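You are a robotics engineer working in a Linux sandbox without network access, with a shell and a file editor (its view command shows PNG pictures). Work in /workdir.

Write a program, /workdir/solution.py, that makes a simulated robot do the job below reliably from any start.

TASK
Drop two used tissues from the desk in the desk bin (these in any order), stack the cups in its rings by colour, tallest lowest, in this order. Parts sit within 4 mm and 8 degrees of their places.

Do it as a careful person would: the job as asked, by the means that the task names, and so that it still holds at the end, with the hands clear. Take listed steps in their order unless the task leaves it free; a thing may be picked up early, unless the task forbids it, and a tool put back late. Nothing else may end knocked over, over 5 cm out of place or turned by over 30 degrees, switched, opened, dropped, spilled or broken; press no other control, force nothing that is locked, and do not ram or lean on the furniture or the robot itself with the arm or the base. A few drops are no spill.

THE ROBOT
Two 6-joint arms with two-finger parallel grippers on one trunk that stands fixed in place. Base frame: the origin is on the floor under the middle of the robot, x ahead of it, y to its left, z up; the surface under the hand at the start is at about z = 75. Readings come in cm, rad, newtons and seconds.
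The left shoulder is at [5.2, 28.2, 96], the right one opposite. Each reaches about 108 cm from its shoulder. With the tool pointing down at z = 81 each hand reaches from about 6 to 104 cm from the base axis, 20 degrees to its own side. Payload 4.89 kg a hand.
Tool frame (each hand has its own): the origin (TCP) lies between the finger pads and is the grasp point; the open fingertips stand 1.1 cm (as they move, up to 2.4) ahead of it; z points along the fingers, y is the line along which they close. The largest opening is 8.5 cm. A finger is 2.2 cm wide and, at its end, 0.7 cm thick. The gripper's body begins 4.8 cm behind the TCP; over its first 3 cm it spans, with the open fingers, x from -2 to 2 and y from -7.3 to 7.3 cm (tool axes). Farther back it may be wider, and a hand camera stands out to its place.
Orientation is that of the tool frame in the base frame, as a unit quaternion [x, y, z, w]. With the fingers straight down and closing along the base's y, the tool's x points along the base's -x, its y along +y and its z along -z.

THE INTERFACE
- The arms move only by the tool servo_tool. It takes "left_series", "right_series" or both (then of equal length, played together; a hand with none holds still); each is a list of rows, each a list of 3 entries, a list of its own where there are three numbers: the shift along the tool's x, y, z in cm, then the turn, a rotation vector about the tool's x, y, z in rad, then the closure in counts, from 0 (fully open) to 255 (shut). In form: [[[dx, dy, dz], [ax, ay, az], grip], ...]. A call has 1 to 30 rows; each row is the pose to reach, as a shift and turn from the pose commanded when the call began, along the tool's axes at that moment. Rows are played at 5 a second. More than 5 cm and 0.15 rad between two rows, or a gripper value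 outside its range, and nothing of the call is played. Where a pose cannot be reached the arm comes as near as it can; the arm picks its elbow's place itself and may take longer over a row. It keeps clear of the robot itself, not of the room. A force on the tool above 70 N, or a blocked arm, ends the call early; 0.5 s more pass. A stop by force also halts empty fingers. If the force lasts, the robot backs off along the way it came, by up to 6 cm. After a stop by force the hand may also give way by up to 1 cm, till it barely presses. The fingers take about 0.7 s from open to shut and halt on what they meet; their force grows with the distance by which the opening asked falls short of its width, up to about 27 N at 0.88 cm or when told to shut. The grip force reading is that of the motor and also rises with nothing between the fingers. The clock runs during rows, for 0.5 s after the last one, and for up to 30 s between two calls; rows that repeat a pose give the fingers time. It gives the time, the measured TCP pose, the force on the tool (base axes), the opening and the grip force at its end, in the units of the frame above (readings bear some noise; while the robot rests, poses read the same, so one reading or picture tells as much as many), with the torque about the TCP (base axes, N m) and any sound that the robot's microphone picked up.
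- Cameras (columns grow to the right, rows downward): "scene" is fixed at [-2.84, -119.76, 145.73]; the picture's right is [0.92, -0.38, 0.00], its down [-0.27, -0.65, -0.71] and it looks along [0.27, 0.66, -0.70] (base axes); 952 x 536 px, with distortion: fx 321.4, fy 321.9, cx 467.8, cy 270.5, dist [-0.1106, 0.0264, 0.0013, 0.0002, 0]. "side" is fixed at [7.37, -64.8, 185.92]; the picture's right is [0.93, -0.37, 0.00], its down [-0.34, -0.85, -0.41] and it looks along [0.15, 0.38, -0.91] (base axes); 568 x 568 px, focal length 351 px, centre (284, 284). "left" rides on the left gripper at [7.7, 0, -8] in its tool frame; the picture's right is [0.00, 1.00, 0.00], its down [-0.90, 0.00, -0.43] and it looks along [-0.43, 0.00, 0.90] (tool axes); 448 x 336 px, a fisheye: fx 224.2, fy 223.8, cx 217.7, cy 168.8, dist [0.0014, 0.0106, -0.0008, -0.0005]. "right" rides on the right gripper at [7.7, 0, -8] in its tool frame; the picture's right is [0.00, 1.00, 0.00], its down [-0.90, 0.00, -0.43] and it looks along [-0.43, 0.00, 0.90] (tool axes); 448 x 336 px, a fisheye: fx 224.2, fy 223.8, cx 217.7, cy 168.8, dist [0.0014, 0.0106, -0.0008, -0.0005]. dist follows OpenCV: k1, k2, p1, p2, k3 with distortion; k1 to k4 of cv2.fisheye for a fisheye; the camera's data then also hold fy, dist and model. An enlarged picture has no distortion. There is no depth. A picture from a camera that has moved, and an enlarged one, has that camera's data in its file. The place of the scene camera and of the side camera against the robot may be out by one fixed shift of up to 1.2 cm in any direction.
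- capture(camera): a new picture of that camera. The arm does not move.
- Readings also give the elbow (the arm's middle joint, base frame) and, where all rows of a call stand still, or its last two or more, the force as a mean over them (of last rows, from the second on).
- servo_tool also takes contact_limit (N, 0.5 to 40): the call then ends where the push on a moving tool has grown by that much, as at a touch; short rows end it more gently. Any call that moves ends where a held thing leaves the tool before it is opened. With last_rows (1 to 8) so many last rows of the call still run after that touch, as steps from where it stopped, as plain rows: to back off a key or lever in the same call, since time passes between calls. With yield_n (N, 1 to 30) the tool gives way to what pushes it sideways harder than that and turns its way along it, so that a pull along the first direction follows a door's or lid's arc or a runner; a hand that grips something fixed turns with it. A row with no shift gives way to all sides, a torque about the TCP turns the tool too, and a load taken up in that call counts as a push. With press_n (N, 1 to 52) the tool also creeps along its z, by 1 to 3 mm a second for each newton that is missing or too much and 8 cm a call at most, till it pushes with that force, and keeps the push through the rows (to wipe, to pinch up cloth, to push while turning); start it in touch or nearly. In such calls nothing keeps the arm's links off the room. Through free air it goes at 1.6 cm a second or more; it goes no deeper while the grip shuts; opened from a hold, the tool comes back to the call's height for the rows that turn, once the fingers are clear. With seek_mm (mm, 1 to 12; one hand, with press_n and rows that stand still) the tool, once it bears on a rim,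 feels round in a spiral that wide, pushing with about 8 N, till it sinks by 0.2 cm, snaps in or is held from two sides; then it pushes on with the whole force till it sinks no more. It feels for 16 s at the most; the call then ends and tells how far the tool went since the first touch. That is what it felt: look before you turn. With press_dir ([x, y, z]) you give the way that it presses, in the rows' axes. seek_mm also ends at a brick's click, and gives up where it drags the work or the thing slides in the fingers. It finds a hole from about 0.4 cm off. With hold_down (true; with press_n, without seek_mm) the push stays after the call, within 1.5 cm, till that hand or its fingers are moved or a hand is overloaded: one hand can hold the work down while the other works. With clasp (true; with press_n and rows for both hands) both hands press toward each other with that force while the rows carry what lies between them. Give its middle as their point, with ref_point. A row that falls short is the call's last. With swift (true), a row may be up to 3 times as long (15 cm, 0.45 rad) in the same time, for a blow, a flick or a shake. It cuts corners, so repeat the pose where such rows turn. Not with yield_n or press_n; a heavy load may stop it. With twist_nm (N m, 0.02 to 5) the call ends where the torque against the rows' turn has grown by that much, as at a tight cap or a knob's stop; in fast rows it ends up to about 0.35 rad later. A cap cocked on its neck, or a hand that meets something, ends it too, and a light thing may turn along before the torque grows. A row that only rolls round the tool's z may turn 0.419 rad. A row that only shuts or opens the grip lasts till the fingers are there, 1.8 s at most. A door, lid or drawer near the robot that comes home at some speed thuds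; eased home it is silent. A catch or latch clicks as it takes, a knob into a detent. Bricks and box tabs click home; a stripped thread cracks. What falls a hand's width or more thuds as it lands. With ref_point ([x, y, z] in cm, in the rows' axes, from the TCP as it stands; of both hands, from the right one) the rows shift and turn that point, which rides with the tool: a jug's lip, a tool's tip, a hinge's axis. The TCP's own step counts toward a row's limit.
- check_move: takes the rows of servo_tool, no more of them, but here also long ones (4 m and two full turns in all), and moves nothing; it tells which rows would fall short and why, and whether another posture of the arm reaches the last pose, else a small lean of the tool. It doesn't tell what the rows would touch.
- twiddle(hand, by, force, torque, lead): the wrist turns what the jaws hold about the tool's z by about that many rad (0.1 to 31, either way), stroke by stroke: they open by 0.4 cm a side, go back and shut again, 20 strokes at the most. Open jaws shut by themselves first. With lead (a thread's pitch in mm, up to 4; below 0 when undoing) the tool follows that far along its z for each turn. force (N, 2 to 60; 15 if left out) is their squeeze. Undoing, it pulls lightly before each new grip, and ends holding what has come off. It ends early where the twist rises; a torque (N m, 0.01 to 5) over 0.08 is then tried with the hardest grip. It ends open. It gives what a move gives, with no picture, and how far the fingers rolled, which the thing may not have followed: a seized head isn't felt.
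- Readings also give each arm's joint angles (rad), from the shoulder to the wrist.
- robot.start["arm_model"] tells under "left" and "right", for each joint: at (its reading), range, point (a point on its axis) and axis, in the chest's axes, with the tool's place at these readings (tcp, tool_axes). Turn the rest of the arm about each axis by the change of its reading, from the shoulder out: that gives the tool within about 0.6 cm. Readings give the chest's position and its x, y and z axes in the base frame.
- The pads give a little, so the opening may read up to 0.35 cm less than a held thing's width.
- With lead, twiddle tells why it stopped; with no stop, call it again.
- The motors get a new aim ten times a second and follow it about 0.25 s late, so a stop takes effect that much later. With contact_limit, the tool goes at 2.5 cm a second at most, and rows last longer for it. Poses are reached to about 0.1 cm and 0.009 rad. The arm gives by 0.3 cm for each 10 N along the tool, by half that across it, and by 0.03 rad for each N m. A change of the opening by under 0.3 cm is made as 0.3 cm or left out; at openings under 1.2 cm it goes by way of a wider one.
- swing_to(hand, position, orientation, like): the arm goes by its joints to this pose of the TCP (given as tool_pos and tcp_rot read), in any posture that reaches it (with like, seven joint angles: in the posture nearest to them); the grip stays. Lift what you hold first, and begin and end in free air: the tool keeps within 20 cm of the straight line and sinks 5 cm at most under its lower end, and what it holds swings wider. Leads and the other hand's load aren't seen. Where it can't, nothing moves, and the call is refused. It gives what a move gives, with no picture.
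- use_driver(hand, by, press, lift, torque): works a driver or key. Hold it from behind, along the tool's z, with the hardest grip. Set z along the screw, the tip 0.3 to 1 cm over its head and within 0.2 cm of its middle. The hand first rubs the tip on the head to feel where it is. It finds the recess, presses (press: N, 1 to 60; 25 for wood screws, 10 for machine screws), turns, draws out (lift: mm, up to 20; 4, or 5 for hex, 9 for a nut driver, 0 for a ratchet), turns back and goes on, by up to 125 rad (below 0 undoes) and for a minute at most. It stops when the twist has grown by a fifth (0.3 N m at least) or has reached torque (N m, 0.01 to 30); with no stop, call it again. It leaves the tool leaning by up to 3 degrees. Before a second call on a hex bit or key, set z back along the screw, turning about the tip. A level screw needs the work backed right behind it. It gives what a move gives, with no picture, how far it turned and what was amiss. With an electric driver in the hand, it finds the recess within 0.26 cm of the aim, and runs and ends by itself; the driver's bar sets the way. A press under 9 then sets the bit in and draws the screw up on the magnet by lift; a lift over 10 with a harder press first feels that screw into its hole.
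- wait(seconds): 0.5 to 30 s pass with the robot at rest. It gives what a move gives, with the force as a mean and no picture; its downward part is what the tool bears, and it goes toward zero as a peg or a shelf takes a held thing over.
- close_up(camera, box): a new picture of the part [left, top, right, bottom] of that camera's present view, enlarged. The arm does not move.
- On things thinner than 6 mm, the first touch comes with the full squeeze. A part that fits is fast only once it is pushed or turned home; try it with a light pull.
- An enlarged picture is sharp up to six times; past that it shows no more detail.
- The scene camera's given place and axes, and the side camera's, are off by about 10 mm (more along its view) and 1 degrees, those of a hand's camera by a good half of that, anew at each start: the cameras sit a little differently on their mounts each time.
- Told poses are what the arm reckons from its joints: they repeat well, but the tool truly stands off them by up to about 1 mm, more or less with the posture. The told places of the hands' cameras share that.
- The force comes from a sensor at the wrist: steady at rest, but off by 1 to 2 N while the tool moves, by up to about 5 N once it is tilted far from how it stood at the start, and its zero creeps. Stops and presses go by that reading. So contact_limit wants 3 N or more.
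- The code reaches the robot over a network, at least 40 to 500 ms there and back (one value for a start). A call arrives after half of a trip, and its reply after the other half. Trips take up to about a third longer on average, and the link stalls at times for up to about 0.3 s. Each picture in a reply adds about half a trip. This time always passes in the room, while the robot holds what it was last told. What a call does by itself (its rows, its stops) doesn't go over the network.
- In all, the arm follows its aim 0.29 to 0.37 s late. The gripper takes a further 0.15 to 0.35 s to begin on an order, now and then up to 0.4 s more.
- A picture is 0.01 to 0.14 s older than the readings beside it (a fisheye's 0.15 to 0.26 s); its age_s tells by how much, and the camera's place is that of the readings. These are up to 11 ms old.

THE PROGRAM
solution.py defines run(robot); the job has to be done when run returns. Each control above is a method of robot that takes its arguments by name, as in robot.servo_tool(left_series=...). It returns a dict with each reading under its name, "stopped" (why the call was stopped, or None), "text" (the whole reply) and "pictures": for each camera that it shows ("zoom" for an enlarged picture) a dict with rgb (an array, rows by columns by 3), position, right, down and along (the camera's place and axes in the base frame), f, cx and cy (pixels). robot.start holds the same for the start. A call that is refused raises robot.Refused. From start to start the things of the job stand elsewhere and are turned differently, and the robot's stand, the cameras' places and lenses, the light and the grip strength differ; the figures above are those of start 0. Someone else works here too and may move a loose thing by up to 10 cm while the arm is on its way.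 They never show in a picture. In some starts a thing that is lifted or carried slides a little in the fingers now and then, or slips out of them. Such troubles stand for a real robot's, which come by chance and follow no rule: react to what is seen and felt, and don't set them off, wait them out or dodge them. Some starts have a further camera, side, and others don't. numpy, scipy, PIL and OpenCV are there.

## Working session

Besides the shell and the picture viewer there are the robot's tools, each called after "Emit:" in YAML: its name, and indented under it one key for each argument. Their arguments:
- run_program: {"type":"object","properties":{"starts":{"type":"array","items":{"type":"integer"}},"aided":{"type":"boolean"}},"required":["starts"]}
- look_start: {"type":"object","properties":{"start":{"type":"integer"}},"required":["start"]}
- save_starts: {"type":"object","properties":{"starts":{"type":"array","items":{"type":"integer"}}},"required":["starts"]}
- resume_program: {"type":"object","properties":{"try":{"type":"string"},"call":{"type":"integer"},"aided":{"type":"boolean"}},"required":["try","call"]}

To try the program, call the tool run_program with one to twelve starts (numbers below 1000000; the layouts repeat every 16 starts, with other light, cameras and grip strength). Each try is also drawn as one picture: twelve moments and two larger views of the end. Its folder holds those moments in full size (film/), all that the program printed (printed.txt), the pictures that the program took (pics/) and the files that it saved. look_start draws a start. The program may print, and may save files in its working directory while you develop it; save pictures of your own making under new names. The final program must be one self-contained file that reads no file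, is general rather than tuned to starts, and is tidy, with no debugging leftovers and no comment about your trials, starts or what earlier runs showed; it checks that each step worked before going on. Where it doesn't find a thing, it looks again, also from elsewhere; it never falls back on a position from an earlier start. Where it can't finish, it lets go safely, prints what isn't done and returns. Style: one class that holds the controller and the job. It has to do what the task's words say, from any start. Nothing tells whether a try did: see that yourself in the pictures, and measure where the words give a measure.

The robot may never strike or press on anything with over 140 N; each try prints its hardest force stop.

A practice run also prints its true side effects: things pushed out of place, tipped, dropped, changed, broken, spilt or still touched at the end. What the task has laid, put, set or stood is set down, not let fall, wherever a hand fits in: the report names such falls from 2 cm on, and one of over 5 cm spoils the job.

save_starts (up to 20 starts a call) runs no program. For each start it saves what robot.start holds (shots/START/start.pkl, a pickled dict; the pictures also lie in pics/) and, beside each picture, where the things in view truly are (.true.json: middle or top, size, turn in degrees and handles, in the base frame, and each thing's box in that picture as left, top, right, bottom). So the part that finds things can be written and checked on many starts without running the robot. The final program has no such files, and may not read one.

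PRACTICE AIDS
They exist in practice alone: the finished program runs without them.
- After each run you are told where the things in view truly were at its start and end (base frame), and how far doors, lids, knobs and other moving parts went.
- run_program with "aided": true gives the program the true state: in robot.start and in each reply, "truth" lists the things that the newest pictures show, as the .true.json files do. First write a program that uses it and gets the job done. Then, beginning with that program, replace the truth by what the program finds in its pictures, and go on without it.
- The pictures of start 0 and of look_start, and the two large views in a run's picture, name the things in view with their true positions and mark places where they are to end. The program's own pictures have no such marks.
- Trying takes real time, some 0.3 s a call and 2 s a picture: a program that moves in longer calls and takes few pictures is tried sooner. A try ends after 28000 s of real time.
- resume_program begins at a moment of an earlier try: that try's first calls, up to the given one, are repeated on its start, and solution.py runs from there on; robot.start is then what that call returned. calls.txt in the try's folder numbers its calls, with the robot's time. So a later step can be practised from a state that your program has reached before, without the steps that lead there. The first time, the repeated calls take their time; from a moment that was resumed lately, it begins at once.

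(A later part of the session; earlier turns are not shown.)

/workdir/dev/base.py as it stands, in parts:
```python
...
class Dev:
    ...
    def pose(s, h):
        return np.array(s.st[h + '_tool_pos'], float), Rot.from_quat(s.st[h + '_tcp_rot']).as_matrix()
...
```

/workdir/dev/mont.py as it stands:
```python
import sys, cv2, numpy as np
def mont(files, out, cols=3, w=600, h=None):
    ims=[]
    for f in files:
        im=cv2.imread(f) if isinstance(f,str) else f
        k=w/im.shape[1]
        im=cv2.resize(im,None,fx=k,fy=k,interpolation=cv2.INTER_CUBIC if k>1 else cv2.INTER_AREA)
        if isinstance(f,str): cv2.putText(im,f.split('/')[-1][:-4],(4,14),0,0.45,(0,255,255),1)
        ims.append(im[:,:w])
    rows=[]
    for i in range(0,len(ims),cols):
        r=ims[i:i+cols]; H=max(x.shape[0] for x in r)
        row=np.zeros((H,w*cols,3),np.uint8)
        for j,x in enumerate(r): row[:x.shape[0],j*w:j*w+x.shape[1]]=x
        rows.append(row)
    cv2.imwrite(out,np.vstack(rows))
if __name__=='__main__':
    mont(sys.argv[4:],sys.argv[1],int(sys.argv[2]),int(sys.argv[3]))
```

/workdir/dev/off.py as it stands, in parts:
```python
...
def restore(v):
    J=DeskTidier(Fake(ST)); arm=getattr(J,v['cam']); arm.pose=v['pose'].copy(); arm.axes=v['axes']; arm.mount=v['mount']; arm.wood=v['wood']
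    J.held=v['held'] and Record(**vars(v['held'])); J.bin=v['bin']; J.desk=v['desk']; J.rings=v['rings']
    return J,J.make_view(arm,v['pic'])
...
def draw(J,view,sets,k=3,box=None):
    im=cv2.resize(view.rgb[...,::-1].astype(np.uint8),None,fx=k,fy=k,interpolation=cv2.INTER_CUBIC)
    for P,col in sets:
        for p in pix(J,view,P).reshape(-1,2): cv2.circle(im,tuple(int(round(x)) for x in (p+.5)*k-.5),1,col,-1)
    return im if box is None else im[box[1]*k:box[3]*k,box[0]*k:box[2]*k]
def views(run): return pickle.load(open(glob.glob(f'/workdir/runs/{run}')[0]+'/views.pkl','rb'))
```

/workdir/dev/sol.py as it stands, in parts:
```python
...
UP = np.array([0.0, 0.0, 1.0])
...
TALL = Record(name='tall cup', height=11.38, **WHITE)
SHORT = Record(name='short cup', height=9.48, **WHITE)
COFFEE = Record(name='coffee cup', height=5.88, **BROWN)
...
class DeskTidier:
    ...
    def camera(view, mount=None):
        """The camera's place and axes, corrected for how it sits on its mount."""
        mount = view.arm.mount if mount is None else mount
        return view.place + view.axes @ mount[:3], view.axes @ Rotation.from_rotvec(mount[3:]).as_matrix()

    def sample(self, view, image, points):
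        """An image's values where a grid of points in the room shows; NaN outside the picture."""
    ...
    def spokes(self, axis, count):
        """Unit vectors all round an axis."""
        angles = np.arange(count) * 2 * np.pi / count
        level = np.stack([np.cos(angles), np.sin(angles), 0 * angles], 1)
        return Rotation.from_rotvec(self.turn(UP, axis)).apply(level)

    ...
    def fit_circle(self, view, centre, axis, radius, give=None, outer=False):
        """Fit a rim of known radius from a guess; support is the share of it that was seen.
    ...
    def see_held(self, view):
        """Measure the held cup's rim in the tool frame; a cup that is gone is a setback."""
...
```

Emit:
run_program:
  starts: [20,18,19,23]
  aided: true

```text
start 20: the program ran to its end; ended at 529 s after 319 calls; force stops 0; side effects: none; picture: runs/012_start20/film.png
truly, at the start (base frame, cm): used tissue middle [44.0, 44.4, 76.1], its own corners [[38.3, 48.0, 79.3], [38.0, 37.5, 75.2], [51.3, 38.8, 78.4], [51.3, 52.1, 75.0]], 75% lying open; desk bin middle [52.7, 1.0, 79.6], turned -22.0 degrees; used tissue middle [42.9, 26.3, 76.1], its own corners [[34.7, 34.1, 75.0], [38.8, 24.2, 77.0], [49.5, 19.6, 78.5], [47.5, 29.7, 78.3]], 69% lying open; tall used paper cup middle [57.1, -20.6, 80.8], turned 174.0 degrees; short used paper cup middle [41.5, -33.4, 79.8], turned 150.0 degrees; used coffee cup middle [43.9, -21.2, 78.0], turned -69.0 degrees; used coffee cup middle [54.9, -36.7, 78.0], turned -93.0 degrees; used coffee cup middle [44.8, -45.3, 78.0], turned -70.0 degrees; bottle cap middle [80.5, -33.7, 94.0], turned -90.0 degrees; drinking bottle middle [80.5, -33.5, 84.5], turned -90.0 degrees; large notebook middle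 [67.5, 22.1, 75.2], turned -118.0 degrees; large notebook cover middle [68.7, 22.3, 75.5], turned to -0.0 degrees (shut 0.0, open 175.0); charging plug middle [61.5, -41.9, 75.4], turned 90.0 degrees
truly, at the end (base frame, cm): used tissue middle [47.5, 1.1, 77.4], its own corners [[39.3, 6.9, 76.2], [43.8, -3.8, 78.4], [51.0, -1.1, 76.5], [52.6, 1.9, 78.1]], 40% lying open; desk bin middle [52.7, 1.0, 79.6], turned -22.0 degrees; used tissue middle [48.6, 6.0, 79.0], its own corners [[43.4, 7.9, 81.7], [46.4, -0.3, 79.3], [56.3, 2.6, 80.2], [53.3, 11.2, 76.2]], 43% lying open; tall used paper cup middle [64.6, 1.7, 81.6], turned 170.0 degrees; short used paper cup middle [64.6, 1.7, 85.3], turned 149.0 degrees; used coffee cup middle [60.9, -7.6, 78.8], turned -50.0 degrees; used coffee cup middle [69.4, -16.0, 77.6], turned -122.0 degrees; used coffee cup middle [60.9, -7.6, 81.2], turned -45.0 degrees; large notebook middle [67.5, 22.1, 75.2], turned -118.0 degrees; large notebook cover middle [68.7, 22.3, 75.5], turned to -0.0 degrees (shut 0.0, open 175.0)
truly, parts that move: large notebook cover turns from 0 (shut) to 175 (open) degrees: -0 at the start, -0 to -0 on the way, -0 at the end; click pad slides from 0 (shut) to 1 (open) mm: -0 at the start, -0 to -0 on the way, -0 at the end; earbud case lid turns from 0 (shut) to 105 (open) degrees: -0 at the start, -0 to -0 on the way, -0 at the end; small notebook cover turns from 0 (shut) to 175 (open) degrees: -0 at the start, -0 to -0 on the way, -0 at the end; ctrl key slides from 0 (shut) to 1 (open) mm: -0 at the start, -0 to -0 on the way, -0 at the end; fn key slides from 0 (shut) to 1 (open) mm: -0 at the start, -0 to -0 on the way, -0 at the end; space key slides from 0 (shut) to 1 (open) mm: -0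 at the start, -0 to -0 on the way, -0 at the end; shift key slides from 0 (shut) to 1 (open) mm: -0 at the start, -0 to -0 on the way, -0 at the end
Not done: the brown ring holds 2 of its 3 cups.

start 18: the program ran to its end; ended at 527 s after 318 calls; force stops 0; side effects: none; picture: runs/012_start18/film.png
truly, at the start (base frame, cm): used tissue middle [42.9, 26.3, 76.1], its own corners [[34.7, 34.1, 75.0], [38.8, 24.2, 77.0], [49.5, 19.6, 78.5], [47.5, 29.7, 78.3]], 69% lying open; desk bin middle [50.8, -1.2, 79.6], turned -32.0 degrees; used tissue middle [44.0, 44.4, 76.1], its own corners [[38.3, 48.0, 79.3], [37.9, 37.5, 75.2], [51.3, 38.8, 78.4], [51.3, 52.1, 75.0]], 75% lying open; tall used paper cup middle [50.8, -23.1, 80.8], turned -95.0 degrees; short used paper cup middle [40.1, -31.8, 79.8], turned 120.0 degrees; used coffee cup middle [41.0, -22.0, 78.0], turned -90.0 degrees; used coffee cup middle [53.4, -34.8, 78.0], turned -101.0 degrees; used coffee cup middle [49.5, -46.0, 78.0], turned -95.0 degrees; bottle cap middle [80.5, -33.7, 94.0], turned -90.0 degrees; drinking bottle middle [80.5, -33.5, 84.5], turned -90.0 degrees; charging plug middle [61.5, -41.9, 75.4], turned 90.0 degrees; large notebook middle [67.4, 22.2, 75.2], turned -118.0 degrees; large notebook cover middle [68.7, 22.3, 75.5], turned to -0.0 degrees (shut 0.0, open 175.0); click pad middle [76.8, 2.4, 76.6], slid to -0.0 (shut 0.0, open 0.1)
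truly, at the end (base frame, cm): used tissue middle [46.1, -0.8, 77.2], its own corners [[37.8, 5.5, 76.2], [41.9, -1.2, 76.6], [48.5, -6.7, 78.7], [51.4, -0.2, 77.3]], 46% lying open; desk bin middle [50.8, -1.2, 79.6], turned -32.0 degrees; used tissue middle [46.6, 3.1, 78.3], its own corners [[41.7, 2.0, 80.4], [43.9, -2.7, 78.6], [51.9, 2.6, 82.1], [51.2, 9.9, 76.2]], 43% lying open; tall used paper cup middle [62.7, -2.7, 81.6], turned -105.0 degrees; short used paper cup middle [62.7, -2.7, 85.2], turned 120.0 degrees; used coffee cup middle [57.6, -11.2, 78.8], turned -158.0 degrees; used coffee cup middle [57.6, -11.2, 81.1], turned -90.0 degrees; used coffee cup middle [57.6, -11.2, 83.3], turned -90.0 degrees; bottle cap middle [80.5, -33.7, 94.0], turned -90.0 degrees; drinking bottle middle [80.5, -33.5, 84.5], turned -90.0 degrees; click pad middle [76.8, 2.4, 76.6], slid to -0.0 (shut 0.0, open 0.1); second shift key middle [83.9, -9.0, 76.6], slid to -0.0 (shut 0.0, open 0.1); slash key middle [83.8, -5.8, 76.6], slid to -0.0 (shut 0.0, open 0.1); full stop key middle [83.8, -3.9, 76.6], slid to -0.0 (shut 0.0, open 0.1); enter key middle [85.6, -9.4, 76.6], slid to -0.0 (shut 0.0, open 0.1); comma key middle [83.8, -2.0, 76.6], slid to -0.0 (shut 0.0, open 0.1)
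truly, parts that move: large notebook cover turns from 0 (shut) to 175 (open) degrees: -0 at the start, -0 to -0 on the way, -0 at the end; click pad slides from 0 (shut) to 1 (open) mm: -0 at the start, -0 to -0 on the way, -0 at the end; earbud case lid turns from 0 (shut) to 105 (open) degrees: -0 at the start, -0 to -0 on the way, -0 at the end; ctrl key slides from 0 (shut) to 1 (open) mm: -0 at the start, -0 to -0 on the way, -0 at the end; small notebook cover turns from 0 (shut) to 175 (open) degrees: -0 at the start, -0 to -0 on the way, -0 at the end; fn key slides from 0 (shut) to 1 (open) mm: -0 at the start, -0 to -0 on the way, -0 at the end; space key slides from 0 (shut) to 1 (open) mm: -0 at the start, -0 to -0 on the way, -0 at the end; comma key slides from 0 (shut) to 1 (open) mm: -0 at the start, -0 to -0 on the way, -0 at the end
Done.

start 19: the program ran to its end; ended at 436 s after 233 calls; force stops 0; side effects: none; picture: runs/012_start19/film.png
truly, at the start (base frame, cm): used tissue middle [32.7, 31.7, 76.1], its own corners [[24.5, 39.5, 75.0], [28.7, 29.7, 76.5], [39.0, 24.8, 78.5], [37.4, 34.9, 78.4]], 69% lying open; desk bin middle [40.0, 7.9, 79.9], turned 88.0 degrees; used tissue middle [34.0, 49.4, 76.1], its own corners [[28.3, 53.0, 79.3], [28.0, 42.5, 75.2], [41.3, 43.8, 78.4], [41.3, 57.1, 75.0]], 75% lying open; tall used paper cup middle [41.4, -16.4, 80.8], turned 55.0 degrees; short used paper cup middle [28.6, -28.5, 79.8], turned -74.0 degrees; used coffee cup middle [30.6, -17.6, 78.0], turned -96.0 degrees; used coffee cup middle [45.5, -27.1, 78.0], turned -76.0 degrees; used coffee cup middle [37.0, -40.8, 78.0], turned -93.0 degrees; bottle cap middle [70.5, -28.7, 94.0], turned -90.0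 degrees; drinking bottle middle [70.5, -28.5, 84.5], turned -90.0 degrees; forward arrow key middle [72.1, -7.0, 76.6], slid to -0.0 (shut 0.0, open 0.1); down arrow key middle [72.1, -5.1, 76.6], slid to -0.0 (shut 0.0, open 0.1); end key middle [73.9, -7.1, 76.6], slid to -0.0 (shut 0.0, open 0.1); up arrow key middle [72.1, -3.3, 76.6], slid to -0.0 (shut 0.0, open 0.1); second shift key middle [73.9, -4.0, 76.6], slid to -0.0 (shut 0.0, open 0.1); page down key middle [75.7, -7.1, 76.6], slid to -0.0 (shut 0.0, open 0.1)
truly, at the end (base frame, cm): used tissue middle [39.7, 2.2, 77.4], its own corners [[30.4, 7.8, 78.6], [35.8, 0.0, 78.9], [46.7, -2.9, 80.2], [43.4, 5.3, 77.1]], 60% lying open; desk bin middle [40.0, 7.9, 79.9], turned 88.0 degrees; used tissue middle [40.4, 4.7, 78.5], its own corners [[35.0, 3.1, 79.8], [37.3, -1.6, 77.9], [46.5, 5.1, 81.6], [45.2, 11.6, 78.2]], 42% lying open; tall used paper cup middle [35.2, 19.1, 81.7], turned 110.0 degrees; short used paper cup middle [35.1, 19.1, 85.7], turned -74.0 degrees; used coffee cup middle [45.4, 18.8, 79.2], turned -50.0 degrees; used coffee cup middle [45.3, 18.8, 81.5], turned -28.0 degrees; used coffee cup middle [45.3, 18.8, 83.7], turned -141.0 degrees; large notebook cover middle [54.1, 26.9, 75.8], turned to 1.9 degrees (shut 0.0, open 175.0); click pad middle [66.8, 7.3, 76.6], slid to -0.0 (shut 0.0, open 0.1)
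truly, parts that move: forward arrow key slides from 0 (shut) to 1 (open) mm: -0 at the start, -0 to -0 on the way, -0 at the end; down arrow key slides from 0 (shut) to 1 (open) mm: -0 at the start, -0 to -0 on the way, -0 at the end; end key slides from 0 (shut) to 1 (open) mm: -0 at the start, -0 to -0 on the way, -0 at the end; up arrow key slides from 0 (shut) to 1 (open) mm: -0 at the start, -0 to -0 on the way, -0 at the end; second shift key slides from 0 (shut) to 1 (open) mm: -0 at the start, -0 to -0 on the way, -0 at the end; page down key slides from 0 (shut) to 1 (open) mm: -0 at the start, -0 to -0 on the way, -0 at the end; wipes lid turns from 0 (shut) to 150 (open) degrees: 170 at the start, 170 to 170 on the way, 170 at the end; large notebook cover turns from 0 (shut) to 175 (open) degrees: 2 at the start, 1.9 to 2 on the way, 1.9 at the end
Done.

start 23: the program ran to its end; ended at 428 s after 231 calls; force stops 0; side effects: none; picture: runs/012_start23/film.png
truly, at the start (base frame, cm): used tissue middle [37.4, 32.5, 76.1], its own corners [[29.2, 40.3, 75.0], [33.3, 30.7, 76.4], [42.7, 26.1, 78.4], [41.7, 35.1, 77.8]], 67% lying open; desk bin middle [43.9, 13.6, 79.9], turned 176.0 degrees; used tissue middle [39.0, 49.4, 76.1], its own corners [[33.3, 53.0, 79.3], [33.0, 42.5, 75.2], [46.3, 43.8, 78.4], [46.3, 57.1, 75.0]], 75% lying open; tall used paper cup middle [53.1, -15.5, 80.8], turned -54.0 degrees; short used paper cup middle [31.8, -28.1, 79.8], turned 7.0 degrees; used coffee cup middle [39.6, -14.5, 78.0], turned -84.0 degrees; used coffee cup middle [47.9, -27.8, 78.0], turned -109.0 degrees; used coffee cup middle [44.6, -40.2, 78.0], turned -122.0 degrees; bottle cap middle [75.5, -28.7, 94.0],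 turned -90.0 degrees; wipes lid middle [77.2, 52.0, 82.5], turned to 170.0 degrees (shut 0.0, open 150.0); drinking bottle middle [75.5, -28.5, 84.5], turned -90.0 degrees; wet wipe middle [77.8, 46.1, 80.4], its own corners [[71.5, 41.7, 80.3], [70.8, 48.7, 80.7], [84.2, 50.1, 80.7], [84.9, 43.1, 80.3]], 36% lying open; wet wipes pack middle [77.8, 46.1, 78.5], turned -84.0 degrees; small notebook cover middle [76.3, 43.3, 75.4], turned to -0.0 degrees (shut 0.0, open 175.0); small notebook middle [76.3, 43.3, 75.2], turned 39.0 degrees; forward arrow key middle [77.1, -7.0, 76.6], slid to -0.0 (shut 0.0, open 0.1)
truly, at the end (base frame, cm): used tissue middle [48.4, 12.1, 77.3], its own corners [[38.1, 11.9, 76.3], [45.8, 9.7, 77.7], [56.4, 9.8, 80.2], [50.3, 15.7, 76.7]], 56% lying open; desk bin middle [43.9, 13.6, 79.9], turned 176.0 degrees; used tissue middle [48.7, 15.6, 78.4], its own corners [[42.7, 14.3, 79.9], [44.7, 8.8, 79.0], [57.0, 14.4, 81.2], [53.5, 22.3, 76.6]], 51% lying open; tall used paper cup middle [32.4, 9.4, 81.6], turned -59.0 degrees; short used paper cup middle [32.4, 9.4, 85.2], turned 8.0 degrees; used coffee cup middle [33.4, 19.3, 78.9], turned -50.0 degrees; used coffee cup middle [33.4, 19.3, 81.2], turned -71.0 degrees; used coffee cup middle [33.4, 19.3, 83.6], turned -90.0 degrees
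truly, parts that move: wipes lid turns from 0 (shut) to 150 (open) degrees: 170 at the start, 170 to 170 on the way, 170 at the end; small notebook cover turns from 0 (shut) to 175 (open) degrees: -0 at the start, -0 to -0 on the way, -0 at the end; forward arrow key slides from 0 (shut) to 1 (open) mm: -0 at the start, -0 to -0 on the way, -0 at the end; large notebook cover turns from 0 (shut) to 175 (open) degrees: 1.1 at the start, 1.1 to 1.1 on the way, 1.1 at the end; earbud case lid turns from 0 (shut) to 105 (open) degrees: -0 at the start, -0 to -0 on the way, -0 at the end; click pad slides from 0 (shut) to 1 (open) mm: -0 at the start, -0 to -0 on the way, -0 at the end; fn key slides from 0 (shut) to 1 (open) mm: -0 at the start, -0 to -0 on the way, -0 at the end; ctrl key slides from 0 (shut) to 1 (open) mm: -0 at the start, -0 to -0 on the way, -0 at the end
Done.
```

```bash
cd /workdir && for s in 20 18 19 23; do echo == $s; grep "SETBACK\|stopped\|sound\|thud" runs/012_start$s/log.txt | cut -c1-150; done; echo; grep -n "TAKE coffee" -A9 runs/012_start20/log.txt | cut -c1-150 | tail -32
```

```text
== 20
   # 86 t 154.0 ['stopped in row 2 (right hand): the held thing left the tool; the commanded pose is now the measured one']
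   # 183 t 318.6 ['heard: thud', 'stopped in row 21 (right hand): the held thing left the tool; the commanded pose is now the measured one']
#185 t320 SETBACK the coffee cup slipped out of the fingers
#204 t347 SETBACK the coffee cup is no longer where it was
#264 t446 SETBACK no coffee cup is to be seen
#291 t487 SETBACK no coffee cup is to be seen
#318 t527 SETBACK no coffee cup is to be seen
== 18
#33 t61 SETBACK a tissue is no longer where it was
#46 t81 SETBACK a tissue is no longer where it was
#59 t101 SETBACK a tissue is no longer where it was
#93 t165 SETBACK a tissue is no longer where it was
#106 t185 SETBACK a tissue is no longer where it was
   # 224 t 377.6 ["stopped in row 10 (right hand): the force on the tool changed by as much as was asked; the commanded pose now lies on the row's lin
   # 259 t 433.5 ['stopped in row 7 (right hand): the held thing left the tool; the commanded pose is now the measured one']
   # 298 t 498.4 ['stopped in row 20 (right hand): the held thing left the tool; the commanded pose is now the measured one']
   # 305 t 510.1 ["stopped in row 22 (right hand): the force on the tool changed by as much as was asked; the commanded pose now lies on the row's lin
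#307 t511 SETBACK the coffee cup slipped out of the fingers
== 19
   # 86 t 163.2 ['stopped in row 2 (right hand): the held thing left the tool; the commanded pose is now the measured one']
   # 161 t 305.5 ['stopped in row 13 (right hand): the held thing left the tool; the commanded pose is now the measured one']
   # 182 t 338.6 ['stopped in row 2 (right hand): the held thing left the tool; the commanded pose is now the measured one']
== 23

34:#145 t253 TAKE coffee cup [ 43.78 -21.31  80.96]
35-#149 t258   held [-0.04 -0.06  0.27] [1.3 0.9] z 81.1 open 5.59 1.3 err [ 0.12 -0.1  -0.04] tilt 1.5 0
36-#150 t258   pose [61.  -7.7 82. ] [12. -1.  1.] gap 0.46
37-#153 t266   held [-0.01 -0.03  0.24] [0.8 0.5] z 98.4 open 5.59 1.4 err [-0.02 -0.14 -0.05] tilt 1.2 0
38-#153 t266   ring brown level 0 [ 0.01 -0.01] None
39-#156 t271   held [ 0.03 -0.06  0.22] [1.1 1.6] z 98.2 open 5.59 1.4 err [ 0.04 -0.2   0.02] tilt 1.3 1
40-#160 t282   held [-0.   -0.03  0.23] [0.9 1. ] z 82.0 open 5.59 1.5 err [-0.05 -0.04 -0.05] tilt 0.8 2
41-#165 t290   ring brown level 1 [-0.04  0.08] 81.65
42-#168 t294   pose [ 54.5 -36.6  81.5] [-2.  0.  0.] gap 5.33
43:#176 t306 TAKE coffee cup [ 54.78 -36.76  80.93]
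44-#180 t311   held [ 0.02 -0.08  0.27] [1.5 0.3] z 81.1 open 5.55 2.1 err [ 0.13 -0.17 -0.08] tilt 1.5 0
45-#181 t311   pose [61.1 -7.7 84.3] [-63.  -0.   2.] gap 1.31
46-   # 183 t 318.6 ['heard: thud', 'stopped in row 21 (right hand): the held thing left the tool; the commanded pose is now the measured one']
47-#185 t320 SETBACK the coffee cup slipped out of the fingers
48-#191 t329 bin err [-0.43  0.08] 0.0
49-#193 t332   ring white level 2 [0.31 0.05] 90.0
50-#195 t334   ring brown level 1 [ 0.4  -0.01] 81.7
51-#195 t334 bin err [-0.14 -0.04] 0.6
52-#198 t337   pose [ 44.5 -45.1  81.7] [-2.  0.  0.] gap 28.86
--
59:#225 t378 TAKE coffee cup [ 37.69 -43.74  80.93]
60-#229 t383   held [-0.06 -0.08  0.22] [1.1 1. ] z 81.0 open 5.55 1.7 err [ 0.04 -0.16 -0.08] tilt 1.4 0
61-#230 t383   pose [60.9 -7.6 84.3] [18. -1.  1.] gap 1.19
62-#234 t394   held [-0.02 -0.06  0.21] [1.  1.1] z 98.2 open 5.55 1.1 err [ 0.06 -0.13 -0.04] tilt 1.2 1
63-#234 t394   ring brown level 1 [ 0.03 -0.01] 81.67
64-#237 t399   held [ 0.06 -0.05  0.19] [1.4 2.5] z 98.2 open 5.55 1.5 err [ 0.02 -0.16 -0.04] tilt 1.6 1
65-#241 t409   held [ 0.09 -0.02  0.09] [1.5 2.6] z 84.2 open 5.59 2.1 err [-0.05 -0.11 -0.03] tilt 0.2 1
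66-#246 t417   ring brown level 2 [-0.08 -0.  ] 84.11
67-#264 t446 SETBACK no coffee cup is to be seen
68-#269 t453 bin err [-0.51  0.12] 0.0
```

```bash
cd /workdir && sed -n 1,32p runs/012_start18/log.txt | cut -c1-170; echo ...; tail -32 runs/012_start18/log.txt | cut -c1-170
```

```text
#5 t8 bin err [-0.38 -0.05] 0.0
#7 t12 tissues [[43.0, 26.1], [43.8, 43.8]] true [[42.9, 26.3, 76.1], [44.0, 44.4, 76.1]]
#9 t13   pose [43.  26.1 77.6] [2. 0. 0.] gap 3.62
#12 t17 tissues [[43.2, 26.1], [43.2, 42.9]] true [[42.9, 26.3, 76.1], [44.0, 44.4, 76.1]]
#28 t54 tissues [[43.3, 43.6], [63.3, 15.2]] true [[46.2, -0.8, 77.3], [44.0, 44.4, 76.1]]
#30 t56   pose [63.3 15.2 77.6] [1. 0. 0.] gap 3.57
#33 t61 tissues [[46.6, 43.1]] true [[46.2, -0.8, 77.3], [44.0, 44.4, 76.1]]
#33 t61 SETBACK a tissue is no longer where it was
#39 t71 bin err [-0.38 -0.05] 0.0
#41 t75 tissues [[43.6, 43.8], [67.1, 20.5]] true [[46.2, -0.8, 77.3], [44.0, 44.4, 76.1]]
#43 t76   pose [67.1 20.5 77.6] [1. 0. 0.] gap 10.08
#46 t81 tissues [[49.1, 46.0]] true [[46.2, -0.8, 77.3], [44.0, 44.4, 76.1]]
#46 t81 SETBACK a tissue is no longer where it was
#52 t91 bin err [-0.38 -0.05] 0.0
#54 t95 tissues [[43.4, 43.6], [66.9, 20.2]] true [[46.2, -0.8, 77.3], [44.0, 44.4, 76.1]]
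#56 t96   pose [66.9 20.2 77.6] [0. 0. 0.] gap 9.68
#59 t101 tissues [[49.1, 45.7]] true [[46.2, -0.8, 77.3], [44.0, 44.4, 76.1]]
#59 t101 SETBACK a tissue is no longer where it was
#65 t111 bin err [-0.38 -0.05] 0.0
#67 t115 tissues [[43.7, 43.8]] true [[46.2, -0.8, 77.3], [44.0, 44.4, 76.1]]
#69 t116   pose [43.7 43.8 77.6] [-0.  0.  0.] gap 21.31
#72 t120 tissues [[43.3, 44.0]] true [[46.2, -0.8, 77.3], [44.0, 44.4, 76.1]]
#88 t158 tissues [[63.5, 15.0]] true [[46.1, -0.8, 77.2], [46.6, 3.1, 78.3]]
#90 t160   pose [63.5 15.  77.6] [1. 0. 0.] gap 3.49
#93 t165 tissues [] true [[46.1, -0.8, 77.2], [46.6, 3.1, 78.3]]
#93 t165 SETBACK a tissue is no longer where it was
#99 t175 bin err [-0.38 -0.05] 0.0
#101 t178 tissues [[66.7, 20.3]] true [[46.1, -0.8, 77.2], [46.6, 3.1, 78.3]]
#103 t180   pose [66.7 20.3 77.6] [0. 0. 0.] gap 9.66
#106 t185 tissues [] true [[46.1, -0.8, 77.2], [46.6, 3.1, 78.3]]
#106 t185 SETBACK a tissue is no longer where it was
#112 t195 bin err [-0.38 -0.05] 0.0
...
#226 t379   held [-0.58 -0.1  -0.06] [-0.6  0. ] z 83.7 open 5.47 1.8 err [ 0.08 -0.32 -0.21] tilt 3.9 7
#229 t383   held [-0.59 -0.12 -0.06] [-1.8  0.1] z 97.9 open 5.47 2.1 err [ 0.07 -0.26 -0.19] tilt 1.5 3
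#233 t393   held [-0.62 -0.09 -0.08] [-0.4  0.4] z 81.7 open 5.47 2.3 err [ 0.08 -0.26 -0.19] tilt 1.2 1
#238 t401   ring brown level 1 [-0.07  0.17] 81.75
#241 t404   pose [ 53.1 -34.8  81.2] [0. 0. 0.] gap 2.59
#249 t417 TAKE coffee cup [ 53.28 -34.8   80.92]
#253 t422   held [-0.   -0.01  0.29] [1.1 1. ] z 81.1 open 5.47 1.4 err [-0.02 -0.01 -0.05] tilt 1.3 0
#254 t422   pose [ 57.4 -11.3  84.4] [11. -1.  1.] gap 1.15
#257 t430   held [ 0.01 -0.04  0.25] [0.6 4.8] z 98.2 open 5.47 1.3 err [-0.06 -0.02  0.01] tilt 5.0 3
#257 t430   ring brown level 1 [-0.08  0.19] 81.78
   # 259 t 433.5 ['stopped in row 7 (right hand): the held thing left the tool; the commanded pose is now the measured one']
#261 t435   held [ 0.   -0.   -0.06] [0.4 8. ] z 98.2 open 5.47 1.3 err [-0.03 -0.07  0.02] tilt 4.8 3
#264 t439   held [-0.    0.   -0.05] [0.9 8. ] z 97.9 open 5.47 0.7 err [-0.04 -0.03  0.06] tilt 3.2 2
#268 t449   held [ 0.06  0.01 -0.11] [1.2 7.6] z 84.2 open 5.47 1.8 err [-0.08 -0.04  0.05] tilt 0.5 1
#273 t457   ring brown level 2 [-0.08  0.14] 83.98
#276 t460   pose [ 49.2 -45.8  81.4] [-2.  0.  0.] gap 25.26
#284 t473 TAKE coffee cup [ 49.41 -46.03  80.92]
#288 t478   held [-0.12 -0.02  0.45] [2.2 0.7] z 81.2 open 5.47 2.2 err [ 0.19 -0.08 -0.17] tilt 2.3 0
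#289 t478   pose [ 57.2 -11.3  86.9] [ 5. -1.  2.] gap 1.02
#293 t488   held [-0.15 -0.01  0.44] [2.4 0.9] z 98.3 open 5.47 2.0 err [ 0.15  0.02 -0.21] tilt 2.8 0
#293 t488   ring brown level 2 [-0.08  0.17] 83.97
#296 t492   held [-0.24 -0.01  0.49] [3.9 0.4] z 98.3 open 5.47 2.2 err [ 0.31  0.01 -0.24] tilt 1.4 3
   # 298 t 498.4 ['stopped in row 20 (right hand): the held thing left the tool; the commanded pose is now the measured one']
#300 t499   held [-0.29 -0.06 -0.  ] [-13.4  -0.5] z 88.5 open 5.47 2.6 err [ 0.15  0.01 -0.22] tilt 17.4 19
#303 t504   held [-0.35 -0.01 -0.02] [-13.    0.3] z 98.0 open 5.47 1.4 err [ 0.29 -0.04 -0.11] tilt 0.8 1
   # 305 t 510.1 ["stopped in row 22 (right hand): the force on the tool changed by as much as was asked; the commanded pose now lies on the row's line, as far along as "
#307 t511 SETBACK the coffee cup slipped out of the fingers
#313 t520 bin err [-0.51  0.16] 0.0
#315 t523   ring white level 2 [ 0.32 -0.15] 89.92
#317 t525   ring brown level 3 [ 0.38 -0.13] 86.27
#317 t525 bin err [-0.2  -0.04] 0.3
#318 t527 END cpu 30
```

```bash
cd /workdir/dev && cat > o9.py <<'E'
from off import *
V=views('012_start18'); fs=[]
for v in V:
    if v['held'] is not None and v['n'] in (288,296,300,307) or v['n'] in (28,33):
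        J,w=restore(v)
        if v['held'] is not None:
            h=J.held
            try: J.see_held(w)
            except RuntimeError: pass
            c=v['pose'][:3]+v['axes']@h.centre; a=v['axes']@h.axis
            if v['n']==288:
                t=min([t for t in v['truth'] if 'cup' in t['name']],key=lambda t:np.linalg.norm(np.array(t['centre'])-c)); c=np.r_[t['centre'][:2],80.88]; a=UP
            S=J.spokes(a,40)
            im=draw(J,w,[(c+S*3.06,(0,255,0)),(c-a*5.88+S*2.1,(0,0,255)),(c-a*5.88+S*2.4,(255,0,0))],3,(130,90,310,290))
        else: im=draw(J,w,[],2)[:600]
        f=f'/workdir/v/h{v["n"]}.png'; cv2.imwrite(f,im); fs.append(f)
print(fs)
E
python3 o9.py; cd ..; python3 dev/mont.py v/m.png 4 400 v/h288.png v/h296.png v/h300.png v/h307.png;  python3 dev/mont.py v/m2.png 2 700 v/h28.png v/h33.png
```

```text
['/workdir/v/h28.png', '/workdir/v/h33.png', '/workdir/v/h288.png', '/workdir/v/h296.png', '/workdir/v/h300.png', '/workdir/v/h307.png']
```

View /workdir/v/m.png

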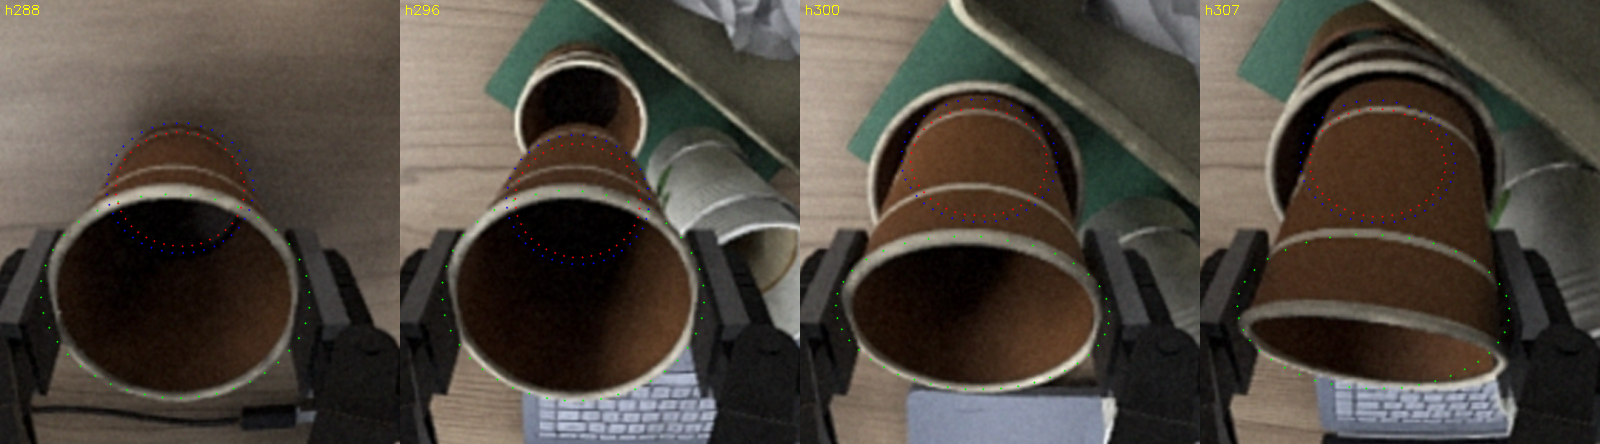

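View /workdir/v/m2.png

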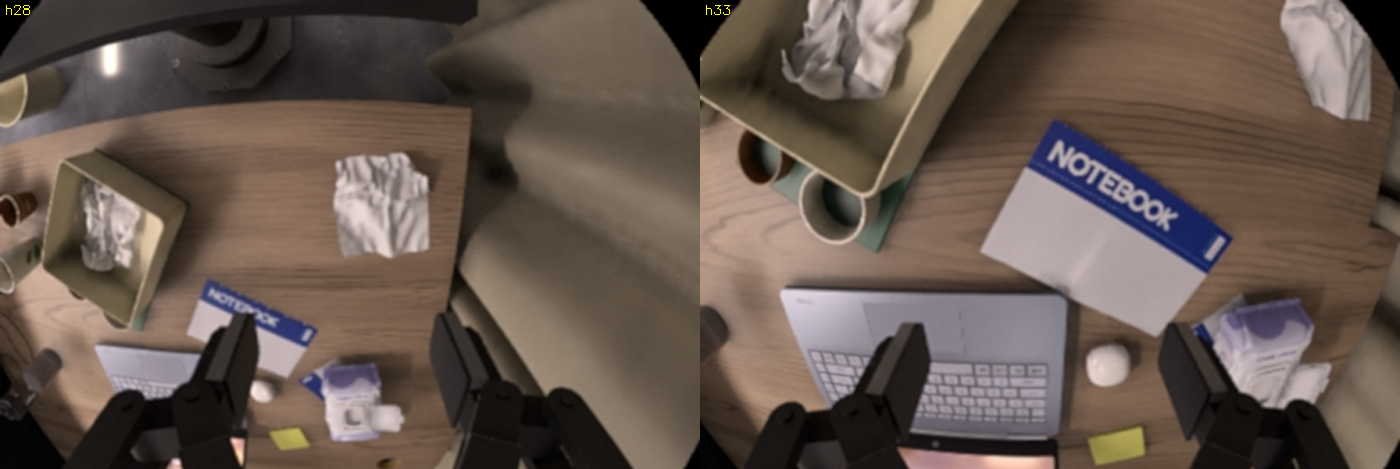

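```bash
cd /workdir/dev && cat > o10.py <<'E'
from off import *
for run in ('012_start18','012_start19','012_start20','012_start23'):
    V=views(run); print(run, V[-1]['mount'][:3], np.degrees(V[-1]['mount'][3:])); rows={}
    for i,v in enumerate(V):
        if v['cam']!='right' or v['bin'] is None: continue
        J,w=restore(v); place=J.camera(w)[0]
        if v['by']==['approach'] and V[i+1]['by']==['take']:
            t=min([t for t in v['truth'] if 'cup' in t['name']],key=lambda t:np.linalg.norm(np.array(t['centre'])-v['pose'][:3]))
            c=np.r_[t['centre'][:2],t['foot_top_z'][1]-.12]; r=J.fit_circle(w,c,UP,3.06 if 'coffee' in t['name'] else 3.7)
            rows.setdefault('pregrip',[]).append((r.centre-c)@v['axes'])
        for ring in J.rings:
            if np.linalg.norm(ring.centre-v['pose'][:2])>9.5: continue
            T=[t for t in v['truth'] if 'cup' in t['name'] and np.linalg.norm(t['centre'][:2]-ring.centre)<1 and t['foot_top_z'][0]<82 and t['tilt']<3]
            if not T: continue
            t=max(T,key=lambda t:t['foot_top_z'][1]); c=np.r_[t['centre'][:2],t['foot_top_z'][1]-.12]
            if v['pose'][2]<c[2]+6: continue
            r=J.fit_circle(w,c,UP,ring.cups[0].radius)
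            if r is None or r.support<.4: continue
            key=('over' if np.linalg.norm((place-c)[:2])<3 else 'hover' if np.linalg.norm((v['pose'][:3]-c)[:2])<1.5 else 'x')
            rows.setdefault(key,[]).append(np.r_[(r.centre-c)@v['axes'],r.support])
    for k,r in rows.items():
        if k!='x': print('  ',k,len(r),np.mean(r,0),'sd',np.std(r,0))
E
python3 o10.py
```

```text
012_start18 [ 0.44  0.33 -0.03] [-0.49  0.37  0.09]
   pregrip 5 [ 0.06 -0.02 -0.05] sd [0.05 0.02 0.02]
   over 9 [ 0.12 -0.05 -0.05  1.  ] sd [0.06 0.04 0.04 0.  ]
   hover 4 [ 0.1  -0.02  0.09  0.7 ] sd [0.07 0.07 0.2  0.15]
012_start19 [-0.89  0.05  0.17] [-0.51 -0.51 -0.23]
   pregrip 5 [ 0.08 -0.17 -0.06] sd [0.04 0.03 0.02]
   over 8 [ 0.08 -0.08  0.07  0.99] sd [0.08 0.07 0.02 0.02]
   hover 3 [ 0.09 -0.14  0.23  0.68] sd [0.08 0.03 0.19 0.13]
012_start20 [ 0.15  0.24 -0.44] [-0.35 -0.41 -0.06]
   pregrip 5 [ 0.08 -0.09 -0.05] sd [0.05 0.03 0.02]
   over 15 [-0.   -0.08  0.03  1.  ] sd [0.04 0.02 0.03 0.01]
   hover 2 [ 0.02 -0.12  0.17  0.67] sd [0.05 0.03 0.18 0.12]
012_start23 [-0.19  0.03 -0.11] [-0.62  0.52  0.08]
   pregrip 5 [ 0.17  0.01 -0.04] sd [0.05 0.04 0.01]
   over 8 [0.11 0.07 0.08 1.  ] sd [0.06 0.03 0.03 0.  ]
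   hover 3 [ 0.14  0.08 -0.03  0.67] sd [0.07 0.02 0.05 0.11]
```

```bash
cd /workdir/dev && cat > o9.py <<'E'
from off import *
fs=[]
for run in ('012_start18','012_start19'):
  V=views(run)
  for v in [v for v in V if v['held'] is not None and v['held'].kind.colour=='white'][:8]:
        J,w=restore(v); h=J.held; J.see_held(w)
        c=v['pose'][:3]+v['axes']@h.centre; a=v['axes']@h.axis
        S=J.spokes(a,30)
        im=draw(J,w,[(c-a*h.kind.height+S*2.6,(0,0,255))],3,(150,75,290,215))
        f=f'/workdir/v/w{run[-2:]}_{v["n"]:03d}.png'; cv2.imwrite(f,im); fs.append(f)
mont('/workdir/v/m.png',4,330,fs[:12]) if 0 else print(' '.join(fs[:12]))
E
F=$(python3 o9.py); cd ..; python3 dev/mont.py v/m.png 4 330 $F
```

```text
(no output)
```

View /workdir/v/m.png

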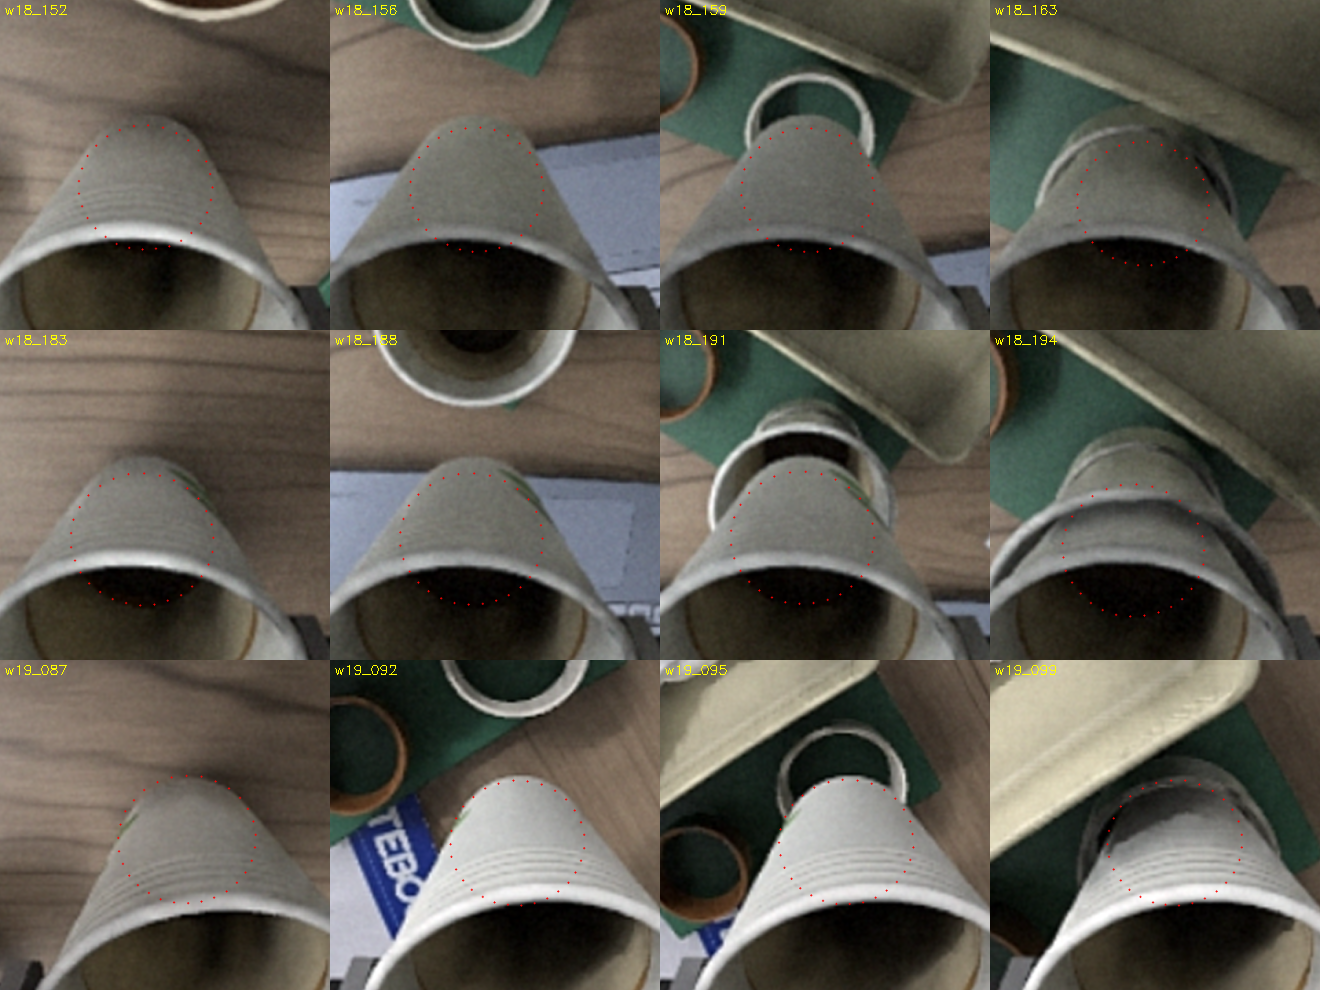

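```bash
cd /workdir/dev && cat > o11.py <<'E'
from off import *
def foot(J,w,c,a,kind):
    brown=kind.colour=='brown'
    R,H=(2.38,5.1) if brown else (2.65,kind.height)
    S=J.spokes(a,72); f=c-a*H; to=J.camera(w)[0]-f; to-=a*(to@a); to/=np.linalg.norm(to); S=S[S@to>0.45]
    sh=np.arange(-.8,.81,.04); side=np.cross(a,to)
    D=(sh[:,None,None]*to+sh[None,:,None]*side).reshape(-1,1,3)
    img=np.log(w.rgb+15)
    smp=lambda r:J.sample(w,img,f+D+S*r)
    if brown: sc=(smp(R)-np.maximum(smp(R-.22),smp(R+.22)))[...,1:].mean(2).clip(-.1,.25).mean(1)
    else: sc=np.linalg.norm(smp(R-.14)-smp(R+.14),axis=2).__pow__(.5).mean(1)
    k=np.nanargmax(sc); return D[k,0]@w.arm.axes, sc[k]
for run in ('011_start20','012_start18','012_start19','012_start20','012_start23'):
    V=views(run); print(run)
    for i,v in enumerate(V):
        if v['held'] is None or v['by']==['lower']: continue
        J,w=restore(v); h=J.held; kind=h.kind={'tall cup':TALL,'short cup':SHORT,'coffee cup':COFFEE}[h.kind.name]; arm=J.right
        if v['by']==['take']:
            c=arm.pose[:3]+arm.axes@h.centre; a=arm.axes@h.axis
            G=np.arange(.08,.4,.02); fits=[J.fit_circle(w,c,a,kind.radius,g) for g in G]
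            k=np.argmin([abs(((r.centre-r.axis*kind.height)-(c-a*kind.height))@arm.axes[:,0]) for r in fits]); give=G[k]
            print(); print('  ',kind.name[:5],f'g{give:.2f}',(fits[k].centre-c)@arm.axes,end=' ')
        J.held.kind=Record(**{**vars(kind),'give':give})
        try: J.see_held(w)
        except RuntimeError: continue
        d,s=foot(J,w,arm.pose[:3]+arm.axes@h.centre,arm.axes@h.axis,kind)
        print(f'| {d[0]:5.2f}{d[1]:5.2f} s{s:.2f}',end=' ')
    print()
E
python3 o11.py
```

```text
011_start20

   tall  g0.18 [-0.02 -0.11 -0.03] | -0.29 0.23 s0.71 |  0.28 0.05 s0.70 |  0.12-0.03 s1.02 
   short g0.20 [-0.   -0.1   0.02] | -0.16-0.00 s0.66 | -0.19 0.17 s0.67 |  0.00 0.08 s1.30 
   coffe g0.30 [ 0.03 -0.05 -0.02] | -0.04-0.00 s-0.00 | -0.08 0.24 s0.05 |  0.04-0.00 s0.05 | -0.12 0.04 s0.07 
   coffe g0.32 [ 0.02 -0.05 -0.01] | -0.04-0.00 s-0.01 |  0.44 0.05 s0.02 |  0.08 0.00 s0.10 | -0.04 0.12 s0.09 | -0.08 0.04 s0.09 | -0.15 0.16 s0.15 | -0.15 0.12 s0.11 
   coffe g0.30 [ 0.02 -0.04 -0.  ] | -0.04-0.08 s0.01 | -0.08 0.08 s0.03 |  0.00 0.20 s0.08 | -0.19 0.04 s0.18 
012_start18

   tall  g0.26 [0.01 0.   0.01] | -0.04 0.04 s0.63 |  0.04 0.00 s0.53 |  0.12 0.05 s1.04 
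   short g0.34 [ 0.03 -0.13 -0.  ] |  0.03 0.12 s0.63 | -0.00 0.08 s0.72 |  0.81-0.07 s1.52 
   coffe g0.38 [ 0.   -0.06  0.02] | -0.58 0.42 s-0.01 |  0.40-0.02 s0.02 |  0.16 0.01 s0.06 |  0.40 0.02 s0.05 
   coffe g0.32 [ 0.02 -0.06 -0.01] | -0.64-0.02 s0.00 |  0.32-0.05 s0.01 |  0.31 0.33 s0.06 | -0.05 0.36 s0.08 
   coffe g0.38 [-0.01  0.01 -0.01] | -0.04 0.08 s0.04 |  0.36 0.02 s0.01 |  0.07 0.12 s0.13 | -0.08 0.08 s0.12 
012_start19

   tall  g0.12 [-0.02 -0.   -0.02] |  0.01 0.08 s0.70 |  0.26 0.13 s0.99 |  0.26 0.13 s1.55 
   short g0.36 [ 0.03 -0.17 -0.03] |  0.00 0.04 s0.70 |  0.07 0.27 s1.42 |  0.13 0.11 s1.40 
   coffe g0.28 [ 0.   -0.08 -0.05] | -0.07 0.09 s0.07 |  0.26-0.19 s0.06 | -0.16 0.00 s0.13 
   coffe g0.24 [ 0.01 -0.13 -0.01] | -0.07 0.09 s0.04 |  0.60 0.29 s0.04 | -0.08 0.01 s0.12 
   coffe g0.38 [-0.02 -0.12  0.07] | -0.03 0.08 s0.08 |  0.58 0.18 s0.06 |  0.13 0.11 s0.16 
012_start20

   tall  g0.22 [ 0.   -0.1  -0.03] | -0.37 0.31 s0.71 |  0.12 0.00 s0.70 | -0.04 0.04 s1.02 
   short g0.20 [ 0.01 -0.07 -0.01] | -0.20-0.04 s0.66 | -0.12 0.08 s0.70 | -0.00 0.04 s1.25 
   coffe g0.34 [ 0.02 -0.03 -0.02] | -0.52 0.52 s-0.02 | -0.08 0.20 s0.04 |  0.07-0.56 s0.02 
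   coffe g0.34 [ 0.02 -0.07 -0.02] |  0.55 0.45 s-0.01 
   coffe g0.34 [ 0.02  0.02 -0.01] | -0.08 0.04 s0.03 | -0.12 0.08 s0.02 | -0.04 0.16 s0.09 
012_start23

   tall  g0.20 [ 0.02  0.08 -0.01] | -0.04 0.16 s0.56 |  0.20 0.04 s0.88 | -0.00-0.08 s1.07 
   short g0.26 [0.01 0.02 0.  ] | -0.16 0.24 s0.75 |  0.08 0.04 s0.88 |  0.08 0.08 s1.26 
   coffe g0.30 [ 0.04  0.12 -0.03] | -0.08 0.04 s0.01 | -0.16 0.08 s0.01 | -0.12 0.08 s0.15 
   coffe g0.28 [ 0.02 -0.06 -0.02] | -0.07-0.80 s-0.01 |  0.11-0.44 s0.02 | -0.04 0.20 s0.13 
   coffe g0.26 [ 0.03 -0.01 -0.03] | -0.77-0.25 s0.03 | -0.12 0.00 s0.04 | -0.08 0.16 s0.11 
```

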